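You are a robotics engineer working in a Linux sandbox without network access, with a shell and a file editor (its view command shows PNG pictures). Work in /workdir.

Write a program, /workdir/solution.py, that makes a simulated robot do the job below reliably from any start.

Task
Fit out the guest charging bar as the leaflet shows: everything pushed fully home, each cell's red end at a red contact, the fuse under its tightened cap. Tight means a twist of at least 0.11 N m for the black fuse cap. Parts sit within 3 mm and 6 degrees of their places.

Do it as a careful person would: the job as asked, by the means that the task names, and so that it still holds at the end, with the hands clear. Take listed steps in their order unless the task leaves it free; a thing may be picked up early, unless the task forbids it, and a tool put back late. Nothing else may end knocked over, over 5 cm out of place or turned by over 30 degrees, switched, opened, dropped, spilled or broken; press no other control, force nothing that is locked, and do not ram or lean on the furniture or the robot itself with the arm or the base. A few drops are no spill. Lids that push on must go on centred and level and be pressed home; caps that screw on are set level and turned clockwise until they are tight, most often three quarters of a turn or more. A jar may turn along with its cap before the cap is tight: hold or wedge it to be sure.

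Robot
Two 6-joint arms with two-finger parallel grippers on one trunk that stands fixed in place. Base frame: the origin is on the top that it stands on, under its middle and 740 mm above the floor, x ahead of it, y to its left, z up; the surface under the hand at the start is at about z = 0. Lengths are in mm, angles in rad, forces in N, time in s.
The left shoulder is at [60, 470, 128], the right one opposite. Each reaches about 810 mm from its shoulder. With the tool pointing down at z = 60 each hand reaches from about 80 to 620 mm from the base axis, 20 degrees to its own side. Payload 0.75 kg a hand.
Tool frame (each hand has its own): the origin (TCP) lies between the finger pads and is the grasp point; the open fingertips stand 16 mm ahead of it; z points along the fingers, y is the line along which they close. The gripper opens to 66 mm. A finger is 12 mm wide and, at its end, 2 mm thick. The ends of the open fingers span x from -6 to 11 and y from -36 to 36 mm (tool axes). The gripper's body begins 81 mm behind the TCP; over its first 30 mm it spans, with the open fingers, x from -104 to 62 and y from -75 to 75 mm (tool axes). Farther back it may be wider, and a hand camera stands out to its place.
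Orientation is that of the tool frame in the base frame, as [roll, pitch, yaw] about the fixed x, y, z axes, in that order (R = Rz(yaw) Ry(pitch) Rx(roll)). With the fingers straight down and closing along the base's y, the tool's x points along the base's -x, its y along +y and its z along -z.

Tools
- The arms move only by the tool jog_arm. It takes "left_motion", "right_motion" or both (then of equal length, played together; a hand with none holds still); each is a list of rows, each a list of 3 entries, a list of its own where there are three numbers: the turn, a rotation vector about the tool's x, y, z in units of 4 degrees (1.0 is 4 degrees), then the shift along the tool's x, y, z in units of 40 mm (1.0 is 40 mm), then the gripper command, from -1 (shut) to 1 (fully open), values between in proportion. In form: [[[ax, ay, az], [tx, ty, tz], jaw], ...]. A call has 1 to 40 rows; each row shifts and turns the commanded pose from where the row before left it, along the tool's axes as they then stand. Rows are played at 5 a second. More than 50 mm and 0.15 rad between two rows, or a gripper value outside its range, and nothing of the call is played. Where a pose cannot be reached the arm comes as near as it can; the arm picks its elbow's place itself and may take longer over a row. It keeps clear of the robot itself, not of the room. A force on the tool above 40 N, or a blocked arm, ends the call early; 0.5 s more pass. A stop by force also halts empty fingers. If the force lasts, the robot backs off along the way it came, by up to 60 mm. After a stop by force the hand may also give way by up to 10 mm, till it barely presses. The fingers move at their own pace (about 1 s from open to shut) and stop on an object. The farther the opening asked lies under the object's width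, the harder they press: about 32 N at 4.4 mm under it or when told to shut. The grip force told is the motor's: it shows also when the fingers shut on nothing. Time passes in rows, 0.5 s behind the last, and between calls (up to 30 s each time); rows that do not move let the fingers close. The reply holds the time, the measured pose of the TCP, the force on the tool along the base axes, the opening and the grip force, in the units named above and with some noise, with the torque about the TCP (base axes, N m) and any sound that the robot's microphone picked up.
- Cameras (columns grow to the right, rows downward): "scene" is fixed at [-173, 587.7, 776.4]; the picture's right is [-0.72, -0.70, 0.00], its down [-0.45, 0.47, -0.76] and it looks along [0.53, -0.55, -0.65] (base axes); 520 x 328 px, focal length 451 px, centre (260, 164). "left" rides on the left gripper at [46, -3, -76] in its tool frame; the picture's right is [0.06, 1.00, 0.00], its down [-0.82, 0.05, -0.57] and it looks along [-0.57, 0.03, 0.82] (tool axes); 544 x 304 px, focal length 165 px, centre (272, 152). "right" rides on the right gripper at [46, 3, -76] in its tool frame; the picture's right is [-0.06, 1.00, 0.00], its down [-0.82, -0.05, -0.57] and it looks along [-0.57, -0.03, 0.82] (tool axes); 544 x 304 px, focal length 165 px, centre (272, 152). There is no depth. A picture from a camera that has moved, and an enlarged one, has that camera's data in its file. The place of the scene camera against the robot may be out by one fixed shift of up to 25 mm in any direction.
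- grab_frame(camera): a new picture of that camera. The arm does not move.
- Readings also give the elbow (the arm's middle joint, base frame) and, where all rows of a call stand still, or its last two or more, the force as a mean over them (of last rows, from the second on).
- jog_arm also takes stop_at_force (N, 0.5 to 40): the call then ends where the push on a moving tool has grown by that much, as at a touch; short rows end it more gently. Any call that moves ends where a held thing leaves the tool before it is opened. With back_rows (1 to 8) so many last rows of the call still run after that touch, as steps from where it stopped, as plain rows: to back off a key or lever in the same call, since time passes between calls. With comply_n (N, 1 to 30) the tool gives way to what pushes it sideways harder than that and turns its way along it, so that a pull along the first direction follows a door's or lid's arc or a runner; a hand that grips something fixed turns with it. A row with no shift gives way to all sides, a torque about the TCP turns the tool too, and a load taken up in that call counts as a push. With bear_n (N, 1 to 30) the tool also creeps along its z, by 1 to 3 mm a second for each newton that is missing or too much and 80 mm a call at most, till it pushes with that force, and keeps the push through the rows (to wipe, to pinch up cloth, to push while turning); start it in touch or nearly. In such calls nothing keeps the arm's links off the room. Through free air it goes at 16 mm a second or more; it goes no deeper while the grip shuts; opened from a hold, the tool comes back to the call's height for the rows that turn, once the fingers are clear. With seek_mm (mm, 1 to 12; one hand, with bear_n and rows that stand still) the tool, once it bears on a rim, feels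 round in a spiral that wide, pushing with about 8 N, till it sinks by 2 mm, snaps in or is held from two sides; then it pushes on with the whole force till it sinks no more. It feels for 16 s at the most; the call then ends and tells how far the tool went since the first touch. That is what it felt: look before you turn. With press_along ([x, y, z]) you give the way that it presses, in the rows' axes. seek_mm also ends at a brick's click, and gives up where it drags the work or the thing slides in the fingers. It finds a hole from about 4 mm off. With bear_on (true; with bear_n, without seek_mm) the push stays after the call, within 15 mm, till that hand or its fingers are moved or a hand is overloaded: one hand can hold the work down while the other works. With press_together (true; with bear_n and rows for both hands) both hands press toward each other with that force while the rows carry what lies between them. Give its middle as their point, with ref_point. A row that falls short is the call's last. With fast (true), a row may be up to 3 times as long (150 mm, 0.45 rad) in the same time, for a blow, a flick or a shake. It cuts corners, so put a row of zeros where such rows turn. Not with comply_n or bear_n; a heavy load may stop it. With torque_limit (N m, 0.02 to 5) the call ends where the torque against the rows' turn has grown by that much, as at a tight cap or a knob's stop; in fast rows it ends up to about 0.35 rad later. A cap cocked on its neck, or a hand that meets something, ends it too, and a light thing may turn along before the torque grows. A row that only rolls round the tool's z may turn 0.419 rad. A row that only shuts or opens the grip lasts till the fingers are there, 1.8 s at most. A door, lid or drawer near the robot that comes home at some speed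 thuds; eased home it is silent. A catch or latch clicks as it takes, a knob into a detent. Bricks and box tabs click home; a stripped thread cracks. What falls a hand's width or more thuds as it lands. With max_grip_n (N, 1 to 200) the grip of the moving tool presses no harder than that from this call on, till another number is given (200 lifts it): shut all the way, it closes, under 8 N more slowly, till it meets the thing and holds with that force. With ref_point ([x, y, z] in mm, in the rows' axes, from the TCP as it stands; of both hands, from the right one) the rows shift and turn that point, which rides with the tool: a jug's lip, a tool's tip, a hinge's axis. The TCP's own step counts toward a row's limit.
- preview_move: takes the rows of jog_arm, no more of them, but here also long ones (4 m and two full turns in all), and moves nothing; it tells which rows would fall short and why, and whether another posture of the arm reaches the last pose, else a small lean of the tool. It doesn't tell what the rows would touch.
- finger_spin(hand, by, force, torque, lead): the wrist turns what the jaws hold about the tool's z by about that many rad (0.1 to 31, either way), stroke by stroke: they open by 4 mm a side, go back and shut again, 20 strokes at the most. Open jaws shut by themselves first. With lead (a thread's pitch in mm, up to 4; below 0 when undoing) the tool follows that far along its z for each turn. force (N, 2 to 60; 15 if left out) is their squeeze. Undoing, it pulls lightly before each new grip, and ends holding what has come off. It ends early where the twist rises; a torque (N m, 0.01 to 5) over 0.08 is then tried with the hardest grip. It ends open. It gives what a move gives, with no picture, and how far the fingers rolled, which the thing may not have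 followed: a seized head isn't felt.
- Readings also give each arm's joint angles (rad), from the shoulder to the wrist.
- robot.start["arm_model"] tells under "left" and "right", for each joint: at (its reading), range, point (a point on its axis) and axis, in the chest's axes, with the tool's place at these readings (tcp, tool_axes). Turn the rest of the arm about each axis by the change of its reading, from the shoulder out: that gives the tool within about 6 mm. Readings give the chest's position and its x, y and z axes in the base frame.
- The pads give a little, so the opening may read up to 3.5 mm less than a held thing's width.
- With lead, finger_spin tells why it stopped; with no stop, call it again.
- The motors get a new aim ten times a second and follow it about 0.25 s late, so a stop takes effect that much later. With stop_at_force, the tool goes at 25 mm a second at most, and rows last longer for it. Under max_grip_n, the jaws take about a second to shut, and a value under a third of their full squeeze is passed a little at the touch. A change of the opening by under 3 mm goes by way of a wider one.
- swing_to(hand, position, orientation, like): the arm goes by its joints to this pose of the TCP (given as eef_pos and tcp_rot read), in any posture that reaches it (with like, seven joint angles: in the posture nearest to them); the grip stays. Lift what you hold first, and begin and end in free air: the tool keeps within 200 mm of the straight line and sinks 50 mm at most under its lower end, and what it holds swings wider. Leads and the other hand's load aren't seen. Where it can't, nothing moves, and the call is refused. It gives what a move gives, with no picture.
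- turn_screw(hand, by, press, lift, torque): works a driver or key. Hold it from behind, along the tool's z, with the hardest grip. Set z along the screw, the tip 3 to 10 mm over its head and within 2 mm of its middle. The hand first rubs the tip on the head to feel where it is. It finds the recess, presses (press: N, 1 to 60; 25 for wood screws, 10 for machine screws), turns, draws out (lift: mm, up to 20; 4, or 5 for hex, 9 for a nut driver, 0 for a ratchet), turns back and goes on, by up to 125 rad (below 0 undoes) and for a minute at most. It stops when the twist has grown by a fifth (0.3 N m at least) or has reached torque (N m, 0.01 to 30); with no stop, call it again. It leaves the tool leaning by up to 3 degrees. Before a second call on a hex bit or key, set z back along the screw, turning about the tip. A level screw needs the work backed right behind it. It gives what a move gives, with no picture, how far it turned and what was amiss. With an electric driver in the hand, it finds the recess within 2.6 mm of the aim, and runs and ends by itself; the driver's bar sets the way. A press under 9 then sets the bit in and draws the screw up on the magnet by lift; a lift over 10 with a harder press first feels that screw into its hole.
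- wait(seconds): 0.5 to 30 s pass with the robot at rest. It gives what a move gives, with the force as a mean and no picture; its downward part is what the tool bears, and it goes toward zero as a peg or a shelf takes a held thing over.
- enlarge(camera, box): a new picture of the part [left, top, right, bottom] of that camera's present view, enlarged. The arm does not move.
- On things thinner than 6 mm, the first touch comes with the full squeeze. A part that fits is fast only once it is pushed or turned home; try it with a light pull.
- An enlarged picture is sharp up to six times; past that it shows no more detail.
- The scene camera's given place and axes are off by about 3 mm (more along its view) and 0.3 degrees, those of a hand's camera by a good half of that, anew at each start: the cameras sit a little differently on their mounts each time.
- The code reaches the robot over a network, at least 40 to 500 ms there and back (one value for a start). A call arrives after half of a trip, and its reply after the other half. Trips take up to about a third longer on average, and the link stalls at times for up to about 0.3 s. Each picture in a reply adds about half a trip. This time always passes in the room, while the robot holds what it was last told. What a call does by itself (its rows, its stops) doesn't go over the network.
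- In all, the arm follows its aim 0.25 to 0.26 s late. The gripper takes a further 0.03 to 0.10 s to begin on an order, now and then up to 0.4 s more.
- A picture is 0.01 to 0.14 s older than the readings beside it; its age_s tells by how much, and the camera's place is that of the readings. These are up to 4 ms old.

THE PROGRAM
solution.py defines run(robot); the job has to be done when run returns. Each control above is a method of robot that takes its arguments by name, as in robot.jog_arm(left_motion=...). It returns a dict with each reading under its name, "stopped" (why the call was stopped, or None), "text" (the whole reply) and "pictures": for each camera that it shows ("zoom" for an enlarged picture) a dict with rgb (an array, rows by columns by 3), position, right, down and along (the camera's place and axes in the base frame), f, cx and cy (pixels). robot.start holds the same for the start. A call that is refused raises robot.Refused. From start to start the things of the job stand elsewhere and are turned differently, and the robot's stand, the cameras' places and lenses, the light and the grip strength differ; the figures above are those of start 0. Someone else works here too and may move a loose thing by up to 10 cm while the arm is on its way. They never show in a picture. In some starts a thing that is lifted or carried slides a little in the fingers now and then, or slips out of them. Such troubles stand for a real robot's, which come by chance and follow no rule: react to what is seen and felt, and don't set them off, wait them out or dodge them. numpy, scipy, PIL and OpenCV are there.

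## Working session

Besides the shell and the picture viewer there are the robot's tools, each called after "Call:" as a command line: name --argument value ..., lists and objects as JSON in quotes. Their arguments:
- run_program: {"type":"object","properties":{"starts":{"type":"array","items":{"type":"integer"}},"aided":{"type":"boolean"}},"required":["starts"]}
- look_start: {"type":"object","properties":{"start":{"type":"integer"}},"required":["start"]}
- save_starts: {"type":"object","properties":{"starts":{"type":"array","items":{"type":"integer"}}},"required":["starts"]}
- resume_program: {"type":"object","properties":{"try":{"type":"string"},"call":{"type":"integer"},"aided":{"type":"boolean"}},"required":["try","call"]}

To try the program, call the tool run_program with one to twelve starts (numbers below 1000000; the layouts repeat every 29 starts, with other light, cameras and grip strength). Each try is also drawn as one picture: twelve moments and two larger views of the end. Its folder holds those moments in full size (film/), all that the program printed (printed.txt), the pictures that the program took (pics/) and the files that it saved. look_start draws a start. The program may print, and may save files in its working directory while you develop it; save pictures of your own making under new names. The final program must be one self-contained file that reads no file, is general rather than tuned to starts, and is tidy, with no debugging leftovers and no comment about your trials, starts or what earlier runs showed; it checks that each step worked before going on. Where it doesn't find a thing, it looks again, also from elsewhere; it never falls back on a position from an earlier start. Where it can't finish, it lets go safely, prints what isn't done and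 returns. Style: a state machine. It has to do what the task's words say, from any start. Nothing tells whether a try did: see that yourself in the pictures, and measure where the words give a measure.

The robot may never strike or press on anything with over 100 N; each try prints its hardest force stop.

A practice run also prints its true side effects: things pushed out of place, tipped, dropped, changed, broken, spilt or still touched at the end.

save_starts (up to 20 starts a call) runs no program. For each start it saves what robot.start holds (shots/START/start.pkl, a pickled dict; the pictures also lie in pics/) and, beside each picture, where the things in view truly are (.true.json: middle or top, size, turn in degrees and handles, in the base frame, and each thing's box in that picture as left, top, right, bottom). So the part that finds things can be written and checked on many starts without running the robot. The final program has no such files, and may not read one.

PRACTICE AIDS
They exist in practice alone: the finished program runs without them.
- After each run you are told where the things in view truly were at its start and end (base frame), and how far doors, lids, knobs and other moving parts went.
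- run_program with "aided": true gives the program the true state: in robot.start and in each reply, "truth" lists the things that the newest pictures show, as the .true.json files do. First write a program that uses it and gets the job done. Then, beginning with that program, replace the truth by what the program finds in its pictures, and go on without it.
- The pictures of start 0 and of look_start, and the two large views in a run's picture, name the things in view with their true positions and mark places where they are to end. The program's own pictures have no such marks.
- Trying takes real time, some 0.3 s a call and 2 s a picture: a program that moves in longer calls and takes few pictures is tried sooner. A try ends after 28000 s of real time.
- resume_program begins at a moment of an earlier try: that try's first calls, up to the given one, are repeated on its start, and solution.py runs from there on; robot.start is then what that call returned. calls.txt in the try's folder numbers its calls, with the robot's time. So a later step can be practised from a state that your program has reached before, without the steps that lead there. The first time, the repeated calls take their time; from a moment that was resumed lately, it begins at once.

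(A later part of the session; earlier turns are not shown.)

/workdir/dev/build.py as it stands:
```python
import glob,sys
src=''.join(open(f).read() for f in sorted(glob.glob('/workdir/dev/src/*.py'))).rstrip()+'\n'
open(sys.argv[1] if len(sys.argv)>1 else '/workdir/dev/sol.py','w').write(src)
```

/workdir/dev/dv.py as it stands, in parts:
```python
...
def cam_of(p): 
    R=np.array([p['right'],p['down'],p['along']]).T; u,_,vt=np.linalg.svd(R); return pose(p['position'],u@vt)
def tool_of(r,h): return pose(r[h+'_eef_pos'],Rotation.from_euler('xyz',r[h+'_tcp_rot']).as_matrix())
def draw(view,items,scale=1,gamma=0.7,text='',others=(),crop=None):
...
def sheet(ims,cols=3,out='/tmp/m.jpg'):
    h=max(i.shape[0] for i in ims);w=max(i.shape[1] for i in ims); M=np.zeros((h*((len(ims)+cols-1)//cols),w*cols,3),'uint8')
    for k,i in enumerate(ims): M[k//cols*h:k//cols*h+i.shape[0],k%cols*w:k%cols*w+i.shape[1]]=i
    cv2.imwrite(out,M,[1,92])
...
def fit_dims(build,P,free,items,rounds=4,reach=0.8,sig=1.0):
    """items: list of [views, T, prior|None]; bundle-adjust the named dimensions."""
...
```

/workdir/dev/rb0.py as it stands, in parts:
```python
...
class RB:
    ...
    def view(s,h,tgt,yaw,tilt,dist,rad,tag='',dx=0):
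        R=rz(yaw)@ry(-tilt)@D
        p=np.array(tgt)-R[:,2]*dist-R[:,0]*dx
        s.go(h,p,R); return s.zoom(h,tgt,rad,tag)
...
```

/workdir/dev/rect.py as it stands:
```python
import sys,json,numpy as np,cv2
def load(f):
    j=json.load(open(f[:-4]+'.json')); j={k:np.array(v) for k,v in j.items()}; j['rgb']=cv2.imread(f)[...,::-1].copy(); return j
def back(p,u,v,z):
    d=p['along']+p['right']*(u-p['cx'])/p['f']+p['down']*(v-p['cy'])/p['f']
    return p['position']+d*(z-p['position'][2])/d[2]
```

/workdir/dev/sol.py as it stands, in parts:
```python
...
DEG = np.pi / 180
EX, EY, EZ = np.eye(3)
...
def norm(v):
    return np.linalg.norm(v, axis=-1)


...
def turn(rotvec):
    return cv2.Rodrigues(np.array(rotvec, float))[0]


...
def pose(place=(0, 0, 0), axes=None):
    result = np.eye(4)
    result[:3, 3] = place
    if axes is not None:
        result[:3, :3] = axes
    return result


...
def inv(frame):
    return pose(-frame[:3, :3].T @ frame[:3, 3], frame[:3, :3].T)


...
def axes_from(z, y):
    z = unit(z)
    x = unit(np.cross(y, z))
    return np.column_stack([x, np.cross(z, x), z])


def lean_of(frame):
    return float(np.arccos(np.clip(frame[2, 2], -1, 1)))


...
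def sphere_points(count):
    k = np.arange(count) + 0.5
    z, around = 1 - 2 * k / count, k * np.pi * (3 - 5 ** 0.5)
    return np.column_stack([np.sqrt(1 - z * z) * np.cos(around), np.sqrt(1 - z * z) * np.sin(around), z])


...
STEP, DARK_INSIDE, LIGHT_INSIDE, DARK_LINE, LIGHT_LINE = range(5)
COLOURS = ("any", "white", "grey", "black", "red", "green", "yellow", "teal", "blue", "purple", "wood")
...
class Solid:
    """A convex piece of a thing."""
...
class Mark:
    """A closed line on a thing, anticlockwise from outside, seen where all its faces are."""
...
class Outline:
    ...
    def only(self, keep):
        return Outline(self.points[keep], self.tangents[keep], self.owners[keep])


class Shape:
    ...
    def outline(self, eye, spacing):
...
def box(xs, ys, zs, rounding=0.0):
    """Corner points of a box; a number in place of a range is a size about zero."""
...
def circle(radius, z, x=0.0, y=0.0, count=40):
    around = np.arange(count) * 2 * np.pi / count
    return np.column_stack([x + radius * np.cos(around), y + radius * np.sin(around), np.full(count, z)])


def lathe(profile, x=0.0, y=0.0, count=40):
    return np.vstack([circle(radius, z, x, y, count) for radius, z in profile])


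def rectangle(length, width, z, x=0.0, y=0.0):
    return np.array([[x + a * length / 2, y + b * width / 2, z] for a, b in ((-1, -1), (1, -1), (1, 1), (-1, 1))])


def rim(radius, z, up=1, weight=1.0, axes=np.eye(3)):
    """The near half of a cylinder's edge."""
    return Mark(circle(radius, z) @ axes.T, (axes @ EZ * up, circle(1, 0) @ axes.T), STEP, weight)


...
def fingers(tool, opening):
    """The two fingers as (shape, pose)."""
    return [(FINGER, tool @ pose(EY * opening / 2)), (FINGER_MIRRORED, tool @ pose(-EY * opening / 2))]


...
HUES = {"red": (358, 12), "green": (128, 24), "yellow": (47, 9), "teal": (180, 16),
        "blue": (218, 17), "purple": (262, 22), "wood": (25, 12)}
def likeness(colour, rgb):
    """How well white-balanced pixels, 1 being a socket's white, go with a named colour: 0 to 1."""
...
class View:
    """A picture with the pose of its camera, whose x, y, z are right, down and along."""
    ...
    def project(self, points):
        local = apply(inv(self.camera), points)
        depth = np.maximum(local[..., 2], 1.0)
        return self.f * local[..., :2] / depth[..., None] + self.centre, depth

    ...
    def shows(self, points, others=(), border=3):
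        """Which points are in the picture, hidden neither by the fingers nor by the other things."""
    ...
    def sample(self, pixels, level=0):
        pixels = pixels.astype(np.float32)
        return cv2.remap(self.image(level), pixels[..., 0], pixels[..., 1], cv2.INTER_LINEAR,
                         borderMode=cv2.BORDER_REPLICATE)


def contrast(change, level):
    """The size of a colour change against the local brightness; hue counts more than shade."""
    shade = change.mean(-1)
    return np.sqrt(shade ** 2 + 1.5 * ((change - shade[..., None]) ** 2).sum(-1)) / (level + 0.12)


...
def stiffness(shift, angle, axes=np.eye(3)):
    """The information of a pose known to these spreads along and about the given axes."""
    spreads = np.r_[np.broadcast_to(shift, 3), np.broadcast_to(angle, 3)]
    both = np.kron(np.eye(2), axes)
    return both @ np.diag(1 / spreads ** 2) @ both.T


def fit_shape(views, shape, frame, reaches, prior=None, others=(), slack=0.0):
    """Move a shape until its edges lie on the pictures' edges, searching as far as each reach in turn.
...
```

```bash
cd /workdir/dev
cat > src/32_search.py <<'E'

class Templates:
    """A shape's outlines from all around, for finding it in any attitude."""
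    SAMPLES, ROLLS, WAYS = 64, 30, 16

    def __init__(self, shape, folds):
        self.shape = shape
        if folds == 0:
            sides = np.array([[0, np.sin(a), np.cos(a)] for a in np.linspace(0.05, np.pi - 0.05, 17)])
        else:
            sides = sphere_points(220)
            sides = sides[sides[:, 1] >= 0] if folds == 2 else sides
        rolls = np.array([turn(EZ * 2 * np.pi * k / self.ROLLS) for k in range(self.ROLLS)])
        lines = [shape.outline(shape.centre + 220 * side, 0.5) for side in sides]
        self.lengths = np.array([shape.weights[line.owners].sum() / 2 for line in lines])
        lines = [line.only(np.linspace(0, len(line.points) - 1, self.SAMPLES).astype(int)) for line in lines]
        self.points = np.float32([line.points - shape.centre for line in lines])
        self.tangents = np.float32([line.tangents for line in lines])
        self.owners = np.array([line.owners for line in lines])
        facing = np.array([axes_from(-side, EX).T for side in sides])
        self.turns = np.float32(rolls[None] @ facing[:, None]).reshape(-1, 3, 3)
        self.sides = np.repeat(np.arange(len(sides)), self.ROLLS)

    def responses(self, view, places, scale):
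        """For each colour of the shape and each way that an edge may face, a map of how it fits."""
        level = int(np.clip(round(np.log2(scale * view.f / norm(places[0, 0] - view.camera[:3, 3]))), 0, 3))
        patch = view.sample(view.project(places)[0], level)
        coarse = places[1::3, 1::3]
        seen = view.shows(coarse.reshape(-1, 3)).reshape(coarse.shape[:2]).astype(np.uint8)
        seen = cv2.erode(cv2.resize(seen, patch.shape[:2], interpolation=cv2.INTER_NEAREST), np.ones((5, 5))) > 0
        light = cv2.blur(patch.mean(-1), (5, 5))
        dx, dy = (cv2.Sobel(patch, -1, a, 1 - a) / 4 for a in (1, 0))
        colours = np.unique(self.shape.colours)
        likes = [cv2.blur(likeness(COLOURS[c], patch), (3, 3)) for c in colours]
        maps = np.zeros((len(colours), self.WAYS) + seen.shape, np.uint8)
        for way in range(self.WAYS):
            c, s = np.float32([np.cos(2 * np.pi * way / self.WAYS), np.sin(2 * np.pi * way / self.WAYS)])
            across, along = contrast(c * dx + s * dy, light) ** 2, contrast(c * dy - s * dx, light) ** 2
            edge = across / (across + 0.09 ** 2 + 4 * along)
            for k, like in enumerate(likes):
                out = (round(2 * float(s)), round(2 * float(c)))
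                value = edge * (0.15 + 0.85 * np.roll(like, out, (0, 1)))
                if COLOURS[colours[k]] in HUES:
                    value *= 1 - 0.5 * np.roll(like, (-out[0], -out[1]), (0, 1))
                value = cv2.dilate(np.where(seen, value, 0.25).astype(np.float32), np.ones((3, 3)))
                maps[k, way] = 127 * (cv2.blur(value, (3, 3)) + cv2.dilate(value, np.ones((3, 3))))
        return maps, np.searchsorted(colours, self.shape.colours)

    def search(self, view, middle, radius, count, allowed=None):
        """The poses, with their centre within about radius of middle, that match the view best."""
        shape, eye = self.shape, view.camera[:3, 3]
        distance, axes = norm(middle - eye), axes_from(middle - eye, view.camera[:3, 1])
        scale = shape.radius / 32
        steps = int(np.ceil(radius / scale / 2))
        half = 2 * steps + 42
        grid = np.arange(-half, half + 1) * scale
        maps, colour_of = self.responses(view, middle + grid[:, None] * axes[:, 0] + grid[:, None, None] * axes[:, 1], scale)
        windows = np.lib.stride_tricks.sliding_window_view(maps, (4 * steps + 1,) * 2, (2, 3))[..., ::2, ::2]
        tried = np.arange(len(self.turns)) if allowed is None else np.flatnonzero(allowed(axes @ self.turns))
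        scores, places = np.zeros(len(tried)), np.zeros(len(tried), int)
        batch = max(1, 60000 // (2 * steps + 1) ** 2)
        for first in range(0, len(tried), batch):
            some = slice(first, first + batch)
            turns, sides = self.turns[tried[some]].transpose(0, 2, 1), self.sides[tried[some]]
            points, tangents, owners = self.points[sides] @ turns, self.tangents[sides] @ turns, self.owners[sides]
            cells = np.clip(np.rint(points[..., :2] / (1 + points[..., 2:] / distance) / scale).astype(int) + 42, 0, 84)
            ways = np.rint(np.arctan2(tangents[..., 0], -tangents[..., 1]) * self.WAYS / (2 * np.pi)).astype(int)
            values = windows[colour_of[owners], ways % self.WAYS, cells[..., 1], cells[..., 0]]
            weights = np.float32(shape.weights[owners])[:, None]
            means = (weights @ values.reshape(len(sides), self.SAMPLES, -1).astype(np.float32))[:, 0] / weights.sum(2)
            scores[some], places[some] = (means.max(1) / 254 - 0.25) * self.lengths[sides] ** 0.5, means.argmax(1)
        found = []
        for k in np.argsort(-scores)[:12 * count]:
            attitude = axes @ self.turns[tried[k]]
            if all(np.trace(attitude.T @ other[:3, :3]) < 1 + 2 * np.cos(22 * DEG) for other in found):
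                row, column = np.array(divmod(places[k], 2 * steps + 1)) - steps
                centre = middle + 2 * scale * (column * axes[:, 0] + row * axes[:, 1])
                attitude = axes_from(attitude[:, 2], attitude[:, 1])
                found.append(pose(centre - attitude @ shape.centre, attitude))
        return found[:count]

E
cat > models.py <<'E'
from dv import *
import inspect
def defaults(f): return {k:v.default for k,v in inspect.signature(f).parameters.items() if not isinstance(v.default,str)}
def pins(pl=19,pr=2,ps_=9.5): return [Solid(lathe([(pr,0),(pr,-pl+2),(pr*.7,-pl+.6),(.3,-pl)],x=s*ps_,count=12),weight=0.5) for s in(-1,1)]
def usb(L=38,W=26,H=40,r=3,pl=19,a=13.6,b=6.2,ps_=9.5,colour='white'):
    m=Mark(rectangle(a,b,H),(EZ,),LIGHT_LINE if colour=='black' else DARK_INSIDE)
    return Shape([Solid(box(L,W,(0,H),r),colour)]+pins(pl,2,ps_),[m])
def usbb(L=38,W=26,H=40,r=3,pl=19,a=13.6,b=6.2): return usb(L,W,H,r,pl,a,b,9.5,'black')
def red(L=38,W=36,H=28,r=3,pl=19,a=3,b=7.6,s=6.35):
    return Shape([Solid(box(L,W,(0,H),r),'red')]+pins(pl),[Mark(rectangle(a,b,H,x=k*s),(EZ,),LIGHT_LINE) for k in(-1,1)])
def blue(L=28,W=28,H=30,r=3,pl=16,a=12.5,b=5,s=6.35,pw=6.3):
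    return Shape([Solid(box(L,W,(0,H),r),'blue')]+[Solid(box((k*s-.75,k*s+.75),pw,(-pl,0)),weight=.5) for k in(-1,1)],[Mark(rectangle(a,b,H),(EZ,),DARK_INSIDE)])
def green(R=18,t=3,L=28,W=6,H=19,r=2,pl=19):
    return Shape([Solid(lathe([(R,0),(R,t)]),'green'),Solid(box(L,W,(t-r,H),r),'green')]+pins(pl),[rim(R,t,1,.5)])
def silver(L=62,W=50,H=22,r=3,cx=26.3,ct=2,cw=11,cy=12,top=38,kx=16,kw=6,ky=7.6,kt=2,kh=32,kb=25):
    so=[Solid(box(L,W,(0,H),r),'grey')]+pins()
    for y in(-cy,cy):
        so+=[Solid(box((s*(cx-ct/2),s*(cx+ct/2)),(y-cw/2,y+cw/2),(H,top)),c,w) for s,c,w in((1,'red',1.5),(-1,'any',.5))]
        for x in(-kx,kx):
            so+=[Solid(box((x-kw/2,x+kw/2),(y+s*ky,y+s*(ky+kt)),(H,kh)),'black',.7,DARK_INSIDE) for s in(-1,1)]
            so+=[Solid(box((x-kw/2,x+kw/2),(y-ky-kt,y+ky+kt),(H,kb)),'black',.7,DARK_INSIDE)]
    return Shape(so)
def light(L=18,W=9,H=20,r=1.5,pl=12,z0=19,r0=6,z1=24,r1=11.5,z2=33,r2=14,z3=41,r3=11,z4=45.5,r4=6,top=47,pa=12,pb=4.5):
    return Shape([Solid(lathe([(r0,z0),(r1,z1),(r2,z2),(r3,z3),(r4,z4),(.2,top)]),'yellow'),Solid(box(L,W,(0,H),r),'white'),Solid(box(pa,pb,(-pl,0)),weight=.7)])
def fan(R=21,T=12,z=46,L=18,W=9,r=1.5):
    A=turn(EX*np.pi/2)
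    ms=[rim(R,s*T/2,s,.5,A) for s in(-1,1)]
    for m in ms: m.points=m.points+EZ*z
    return Shape([Solid(lathe([(R,-T/2),(R,T/2)])@A.T+EZ*z,'teal'),Solid(box(L,W,(0,30),r),'teal'),Solid(box(12,4.5,(-12,0)),weight=.7)],ms)
def cell(R=7.2,a=-25,b=24,c=15,n=25.3):
    A=turn(EY*np.pi/2)
    return Shape([Solid(lathe([(R,a),(R,c)])@A.T,'purple'),Solid(lathe([(R,c),(R,b)])@A.T,'red'),Solid(lathe([(2.7,b),(2.7,n)])@A.T,weight=0)])
def cap(R=11.5,R2=11.5,H=26): return Shape([Solid(lathe([(R,0),(R2,H)]),'black',1.0)],[rim(R2,H,1,.5)])
def fuse(R=3.15,H=32,c=26): return Shape([Solid(lathe([(R,0),(R,H)]))],[rim(R,H),Mark(circle(R,c),(circle(1,0),))])
def block(L=450,W=136,H=24): return Shape([Solid(box(L,W,(3,H)),'wood'),Solid(box(L,W,(0,3)),weight=0)])
M={'white usb charger':(usb,2),'black usb charger':(usbb,2),'red travel adaptor':(red,2),'blue flat-pin charger':(blue,2),'green blanking plug':(green,2),'silver battery charger':(silver,1),'yellow night light':(light,2),'teal mini fan':(fan,2),'purple cell':(cell,1),'black fuse cap':(cap,0),'fuse':(fuse,0)}
def mkview(s,white=(215,205,178)):
    C=cam_of(s['pic']); h=s['hand']
    cov=[] if h=='scene' else fingers(inv(C)@tool_of(s['read'],h),s['read'][h+'_gripper_width'])
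    return View(s['pic'],C,white,cov)
E
cat > t_parts.py <<'E'
from models import *
out=[];ims=[];TP={}
for run in ('006_start25','006_start22','006_start6'):
    d=pickle.load(open(f'/workdir/runs/{run}/data.pkl','rb')); T={t['name']:t for t in d['start']['truth']}; T['fuse']=T.get('ceramic fuse')
    for s in d['shots']:
        n=s['tag']
        if n not in M: continue
        S=M[n][0]()
        if n not in TP: TP[n]=Templates(S,M[n][1])
        v=mkview(s); t=time.time(); c=np.array(T[n]['centre'])
        H=TP[n].search(v,c,28,12); t1=time.time()
        F=[fit_shape([v],S,h,[4,3,2,1.2,.8],(h,stiffness(15.,1.))) for h in H]
        k=int(np.argmax([(f.support-.35)*f.length for f in F])); f=F[k]
        out.append((run,n,s,f.frame,f.support,T[n])); ims.append(draw(v,[(S,f.frame)],text=f'{len(ims)} k{k} {f.support:.2f} T{lean_of(f.frame)/DEG:.0f} {t1-t:.1f} {time.time()-t1:.1f}',crop=260))
pickle.dump(out,open('parts.pkl','wb')); sheet(ims,7)
E
python3 build.py; python3 t_parts.py
```

```text
(no output)
```

View /tmp/m.jpg

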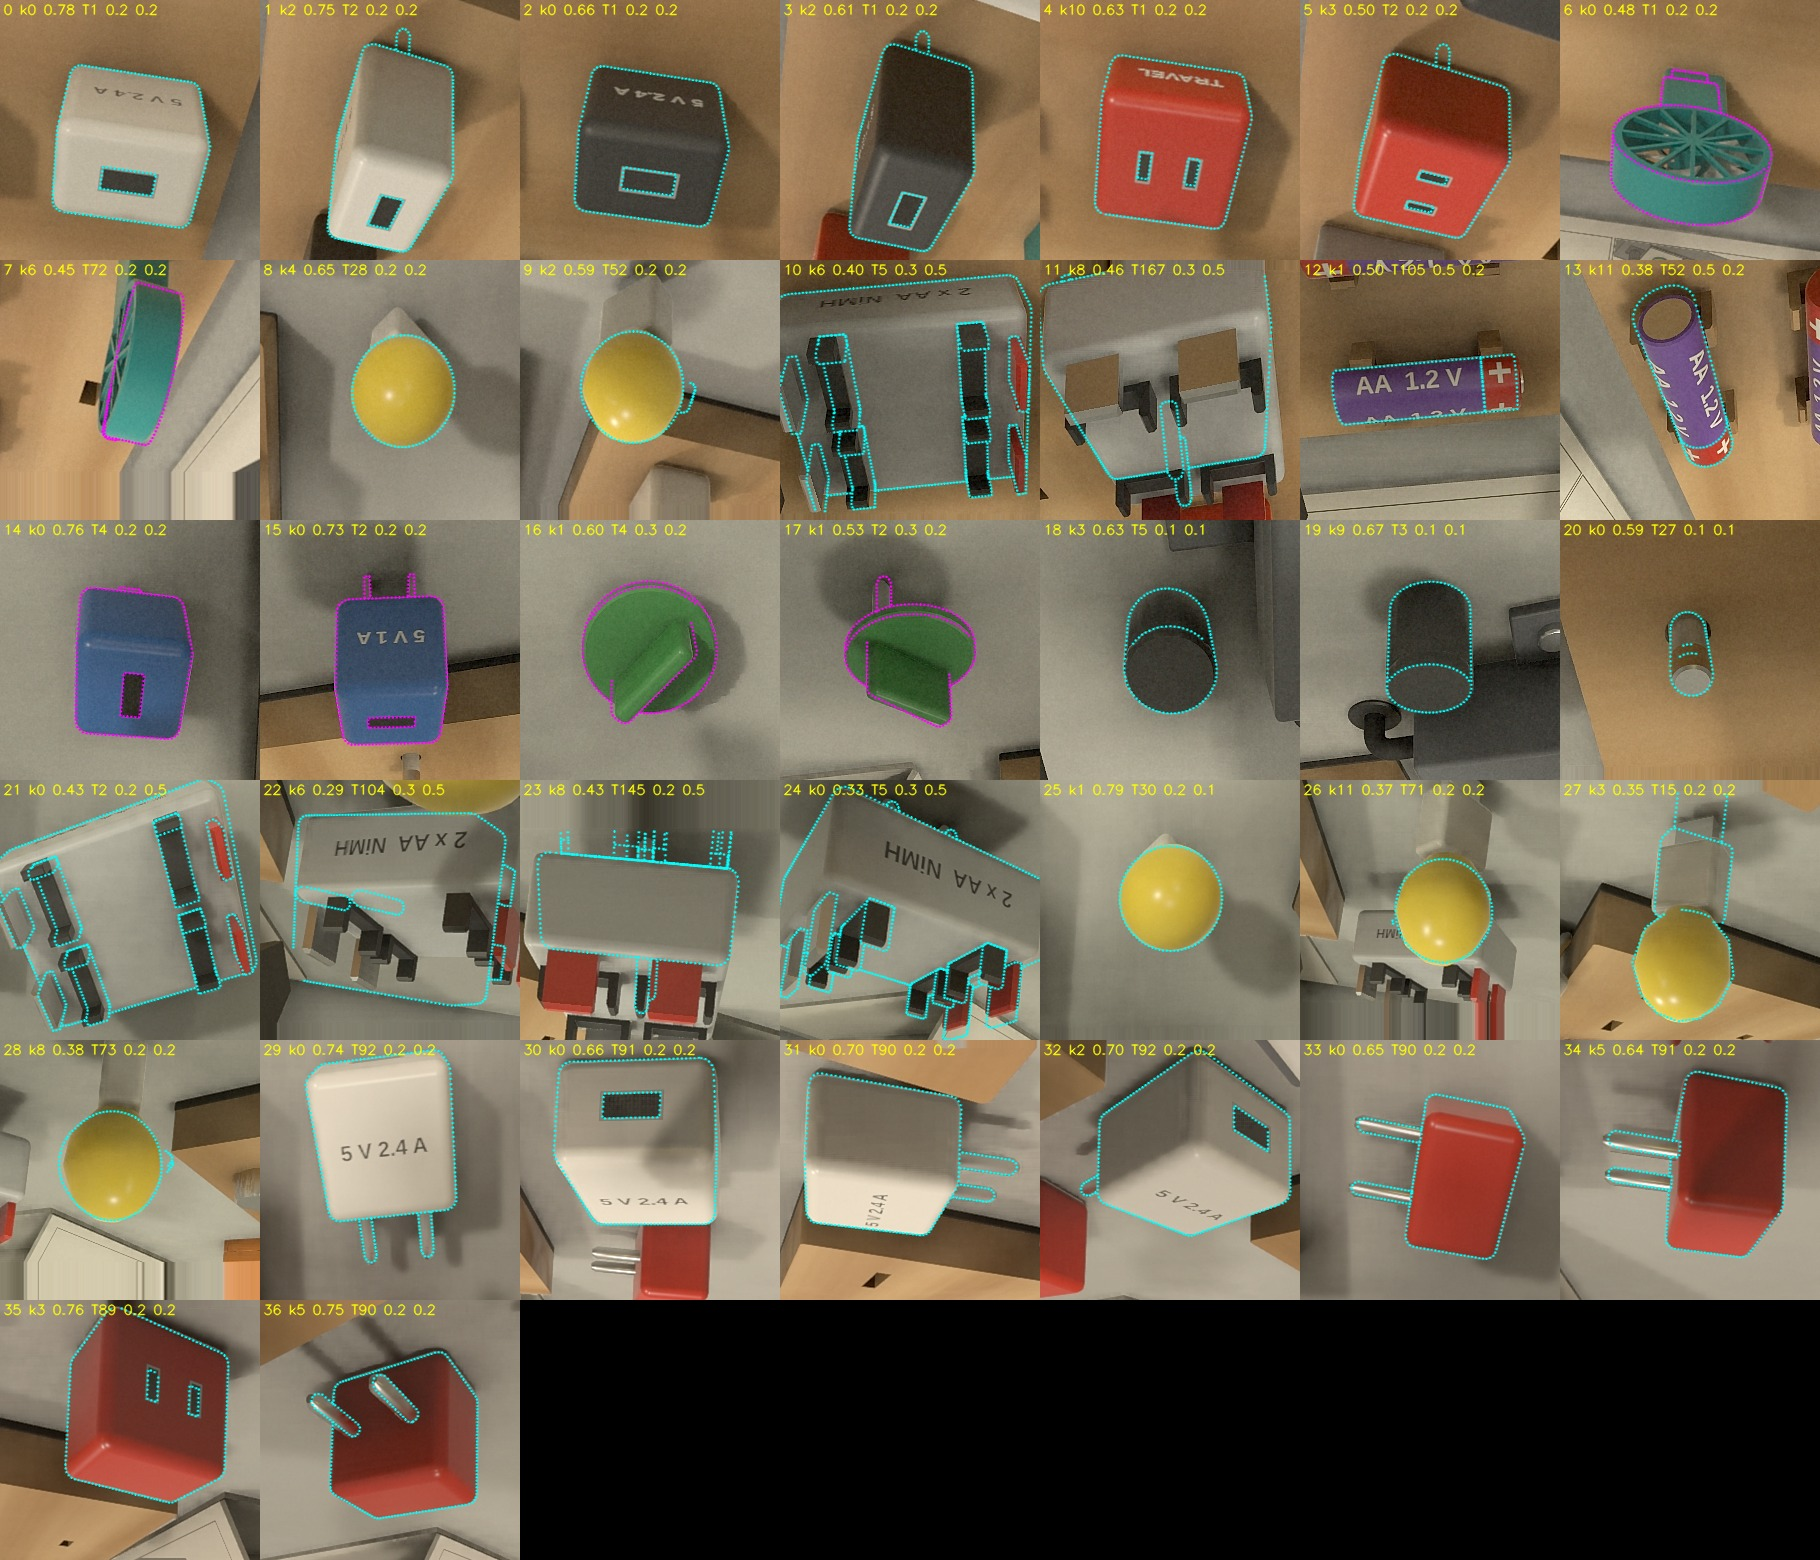

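```bash
cd /workdir/dev; cat > t_dims.py <<'E'
from models import *
from rect import load
import sys
D=pickle.load(open('parts.pkl','rb'))
extra=[]
for run in ('007_start19','007_start16'):
    d=pickle.load(open(f'/workdir/runs/{run}/data.pkl','rb'))
    for s in d['shots'][:9]:
        for t in d['start']['truth']: extra.append((run,t['name'],s,None,0,t))
T1=json.load(open('/workdir/shots/1/pics/000_scene.true.json'))['things']
for k in (3,10,11): 
    for t in T1: extra.append(('1',t['name'],dict(pic=load(f'/workdir/runs/004_start1/pics/{k:03d}_zoom.png'),hand='scene'),None,0,t))
def do(n,free,init={},reach=(1.5,1.0,.6,.5),minsup=0.0):
    b=M[n][0]; P={**defaults(b),**init}; S=b(**P); tp=Templates(S,1 if M[n][1] else 0); items=[]
    for run,nn,s,T,sup,t in D+extra:
        if nn!=n: continue
        v=mkview(s); c=np.array(t['centre'])
        if not v.shows(c[None],border=40)[0] or v.f/norm(c-v.camera[:3,3])<1.5: continue
        if t['tilt']>20 and 'cell' not in n:
            if T is not None: items.append([[v],T,None])
            continue
        R=turn(EZ*t['yaw']*DEG)
        al=(lambda A:A[:,2,2]>.93) if M[n][1]==0 else (lambda A:(np.einsum('nij,ij->n',A,R)>1+2*np.cos(22*DEG))|(('cell' in n)&(np.einsum('nij,ij->n',A,R@turn(EZ*np.pi))>1+2*np.cos(22*DEG))))
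        H=tp.search(v,c,22,6,al)
        F=[fit_shape([v],S,h,[4,3,2,1.2,.8],(pose(h[:3,3],axes_from(EZ,h[:3,1])),stiffness(4.,[.02,.02,.3]))) for h in H]
        f=max(F,key=lambda f:f.support)
        if f.support<minsup: continue
        a=(.004 if s['hand']=='scene' else .015)
        items.append([[v],f.frame,(pose(f.frame[:3,3],R if s['hand']=='scene' and 'cell' not in n and 'cap' not in n else axes_from(EZ,f.frame[:3,1])),stiffness(20.,[a,a,.01 if s['hand']=='scene' else .3]))])
    for r in reach: P=fit_dims(b,P,free,items,reach=r) if r==reach[-1] else quiet(b,P,free,items,r)
    S=b(**P); return [draw(it[0][0],[(S,it[1])],crop=230,scale=min(2,100/S.radius/(it[0][0].f/norm(it[1][:3,3]-it[0][0].camera[:3,3])))) for it in items]
def quiet(b,P,free,items,r):
    import io,contextlib
    with contextlib.redirect_stdout(io.StringIO()): return fit_dims(b,P,free,items,reach=r)
if __name__=='__main__':
    do('white usb charger','W H r pl a b ps_'.split()); do('black usb charger','r a b'.split()); do('red travel adaptor','W H r pl a b s'.split()); do('blue flat-pin charger','H r pl a b s'.split())
    do('black fuse cap','R R2'.split())
    ims=do('green blanking plug','t L W H r'.split())[:2]
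    ims+=do('purple cell','R c'.split())[:2]
    ims+=do('teal mini fan','z L W r'.split(),dict(L=20,W=10))
    ims+=do('yellow night light','L W H z0 r0 r1 z2 r3 r4'.split(),dict(H=18,z0=17,z1=22,z2=31,z3=40,z4=45))[1:]
    ims+=do('silver battery charger','W H r cx ct cw cy top kx kw ky kt kh kb'.split())[:7]
    sheet(ims,7)
E
python3 t_dims.py
```

```text
W=25.98(0.06) H=39.92(0.10) r=4.13(0.09) pl=19.36(0.19) a=13.28(0.10) b=5.68(0.06) ps_=9.36(0.07) sup [0.93 0.82 0.79 0.79 0.71 0.8  0.78]
r=4.18(0.12) a=14.11(0.13) b=6.40(0.08) sup [0.86 0.66]
W=35.82(0.06) H=28.18(0.08) r=3.95(0.09) pl=19.44(0.18) a=3.38(0.06) b=8.55(0.10) s=6.46(0.03) sup [0.76 0.57 0.66 0.64 0.82 0.77 0.74 0.74]
H=30.25(0.16) r=3.94(0.13) pl=14.80(0.44) a=12.22(0.16) b=4.95(0.10) s=5.89(0.15) sup [0.79 0.77]
R=11.85(0.11) R2=12.36(0.09) sup [0.6  0.67 0.72]
t=1.88(0.10) L=25.68(0.33) W=4.60(0.23) H=18.90(0.21) r=1.49(0.41) sup [0.7  0.73 0.77 0.77]
R=7.01(0.03) c=14.24(0.06) sup [0.54 0.37 0.49 0.55 0.48 0.51 0.48 0.57 0.54]
z=48.25(0.35) L=16.28(0.56) W=8.60(0.62) r=-1.59(0.27) sup [0.54 0.41 0.52 0.55]
L=20.78(0.19) W=11.65(0.11) H=16.24(0.35) z0=14.18(0.22) r0=6.57(0.22) r1=12.75(0.05) z2=31.23(0.12) r3=10.09(0.07) r4=2.85(1.00) sup [0.75 0.6  0.83 0.48 0.5  0.67 0.84 0.48]
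W=49.98(0.05) H=24.06(0.05) r=3.16(0.09) cx=27.69(0.03) ct=2.87(0.03) cw=11.95(0.04) cy=12.45(0.02) top=37.53(0.05) kx=17.24(0.02) kw=5.91(0.03) ky=7.65(0.03) kt=2.42(0.04) kh=32.94(0.06) kb=25.87(0.06) sup [0.69 0.75 0.69 0.65 0.67 0.67 0.77 0.75 0.75 0.73]
```

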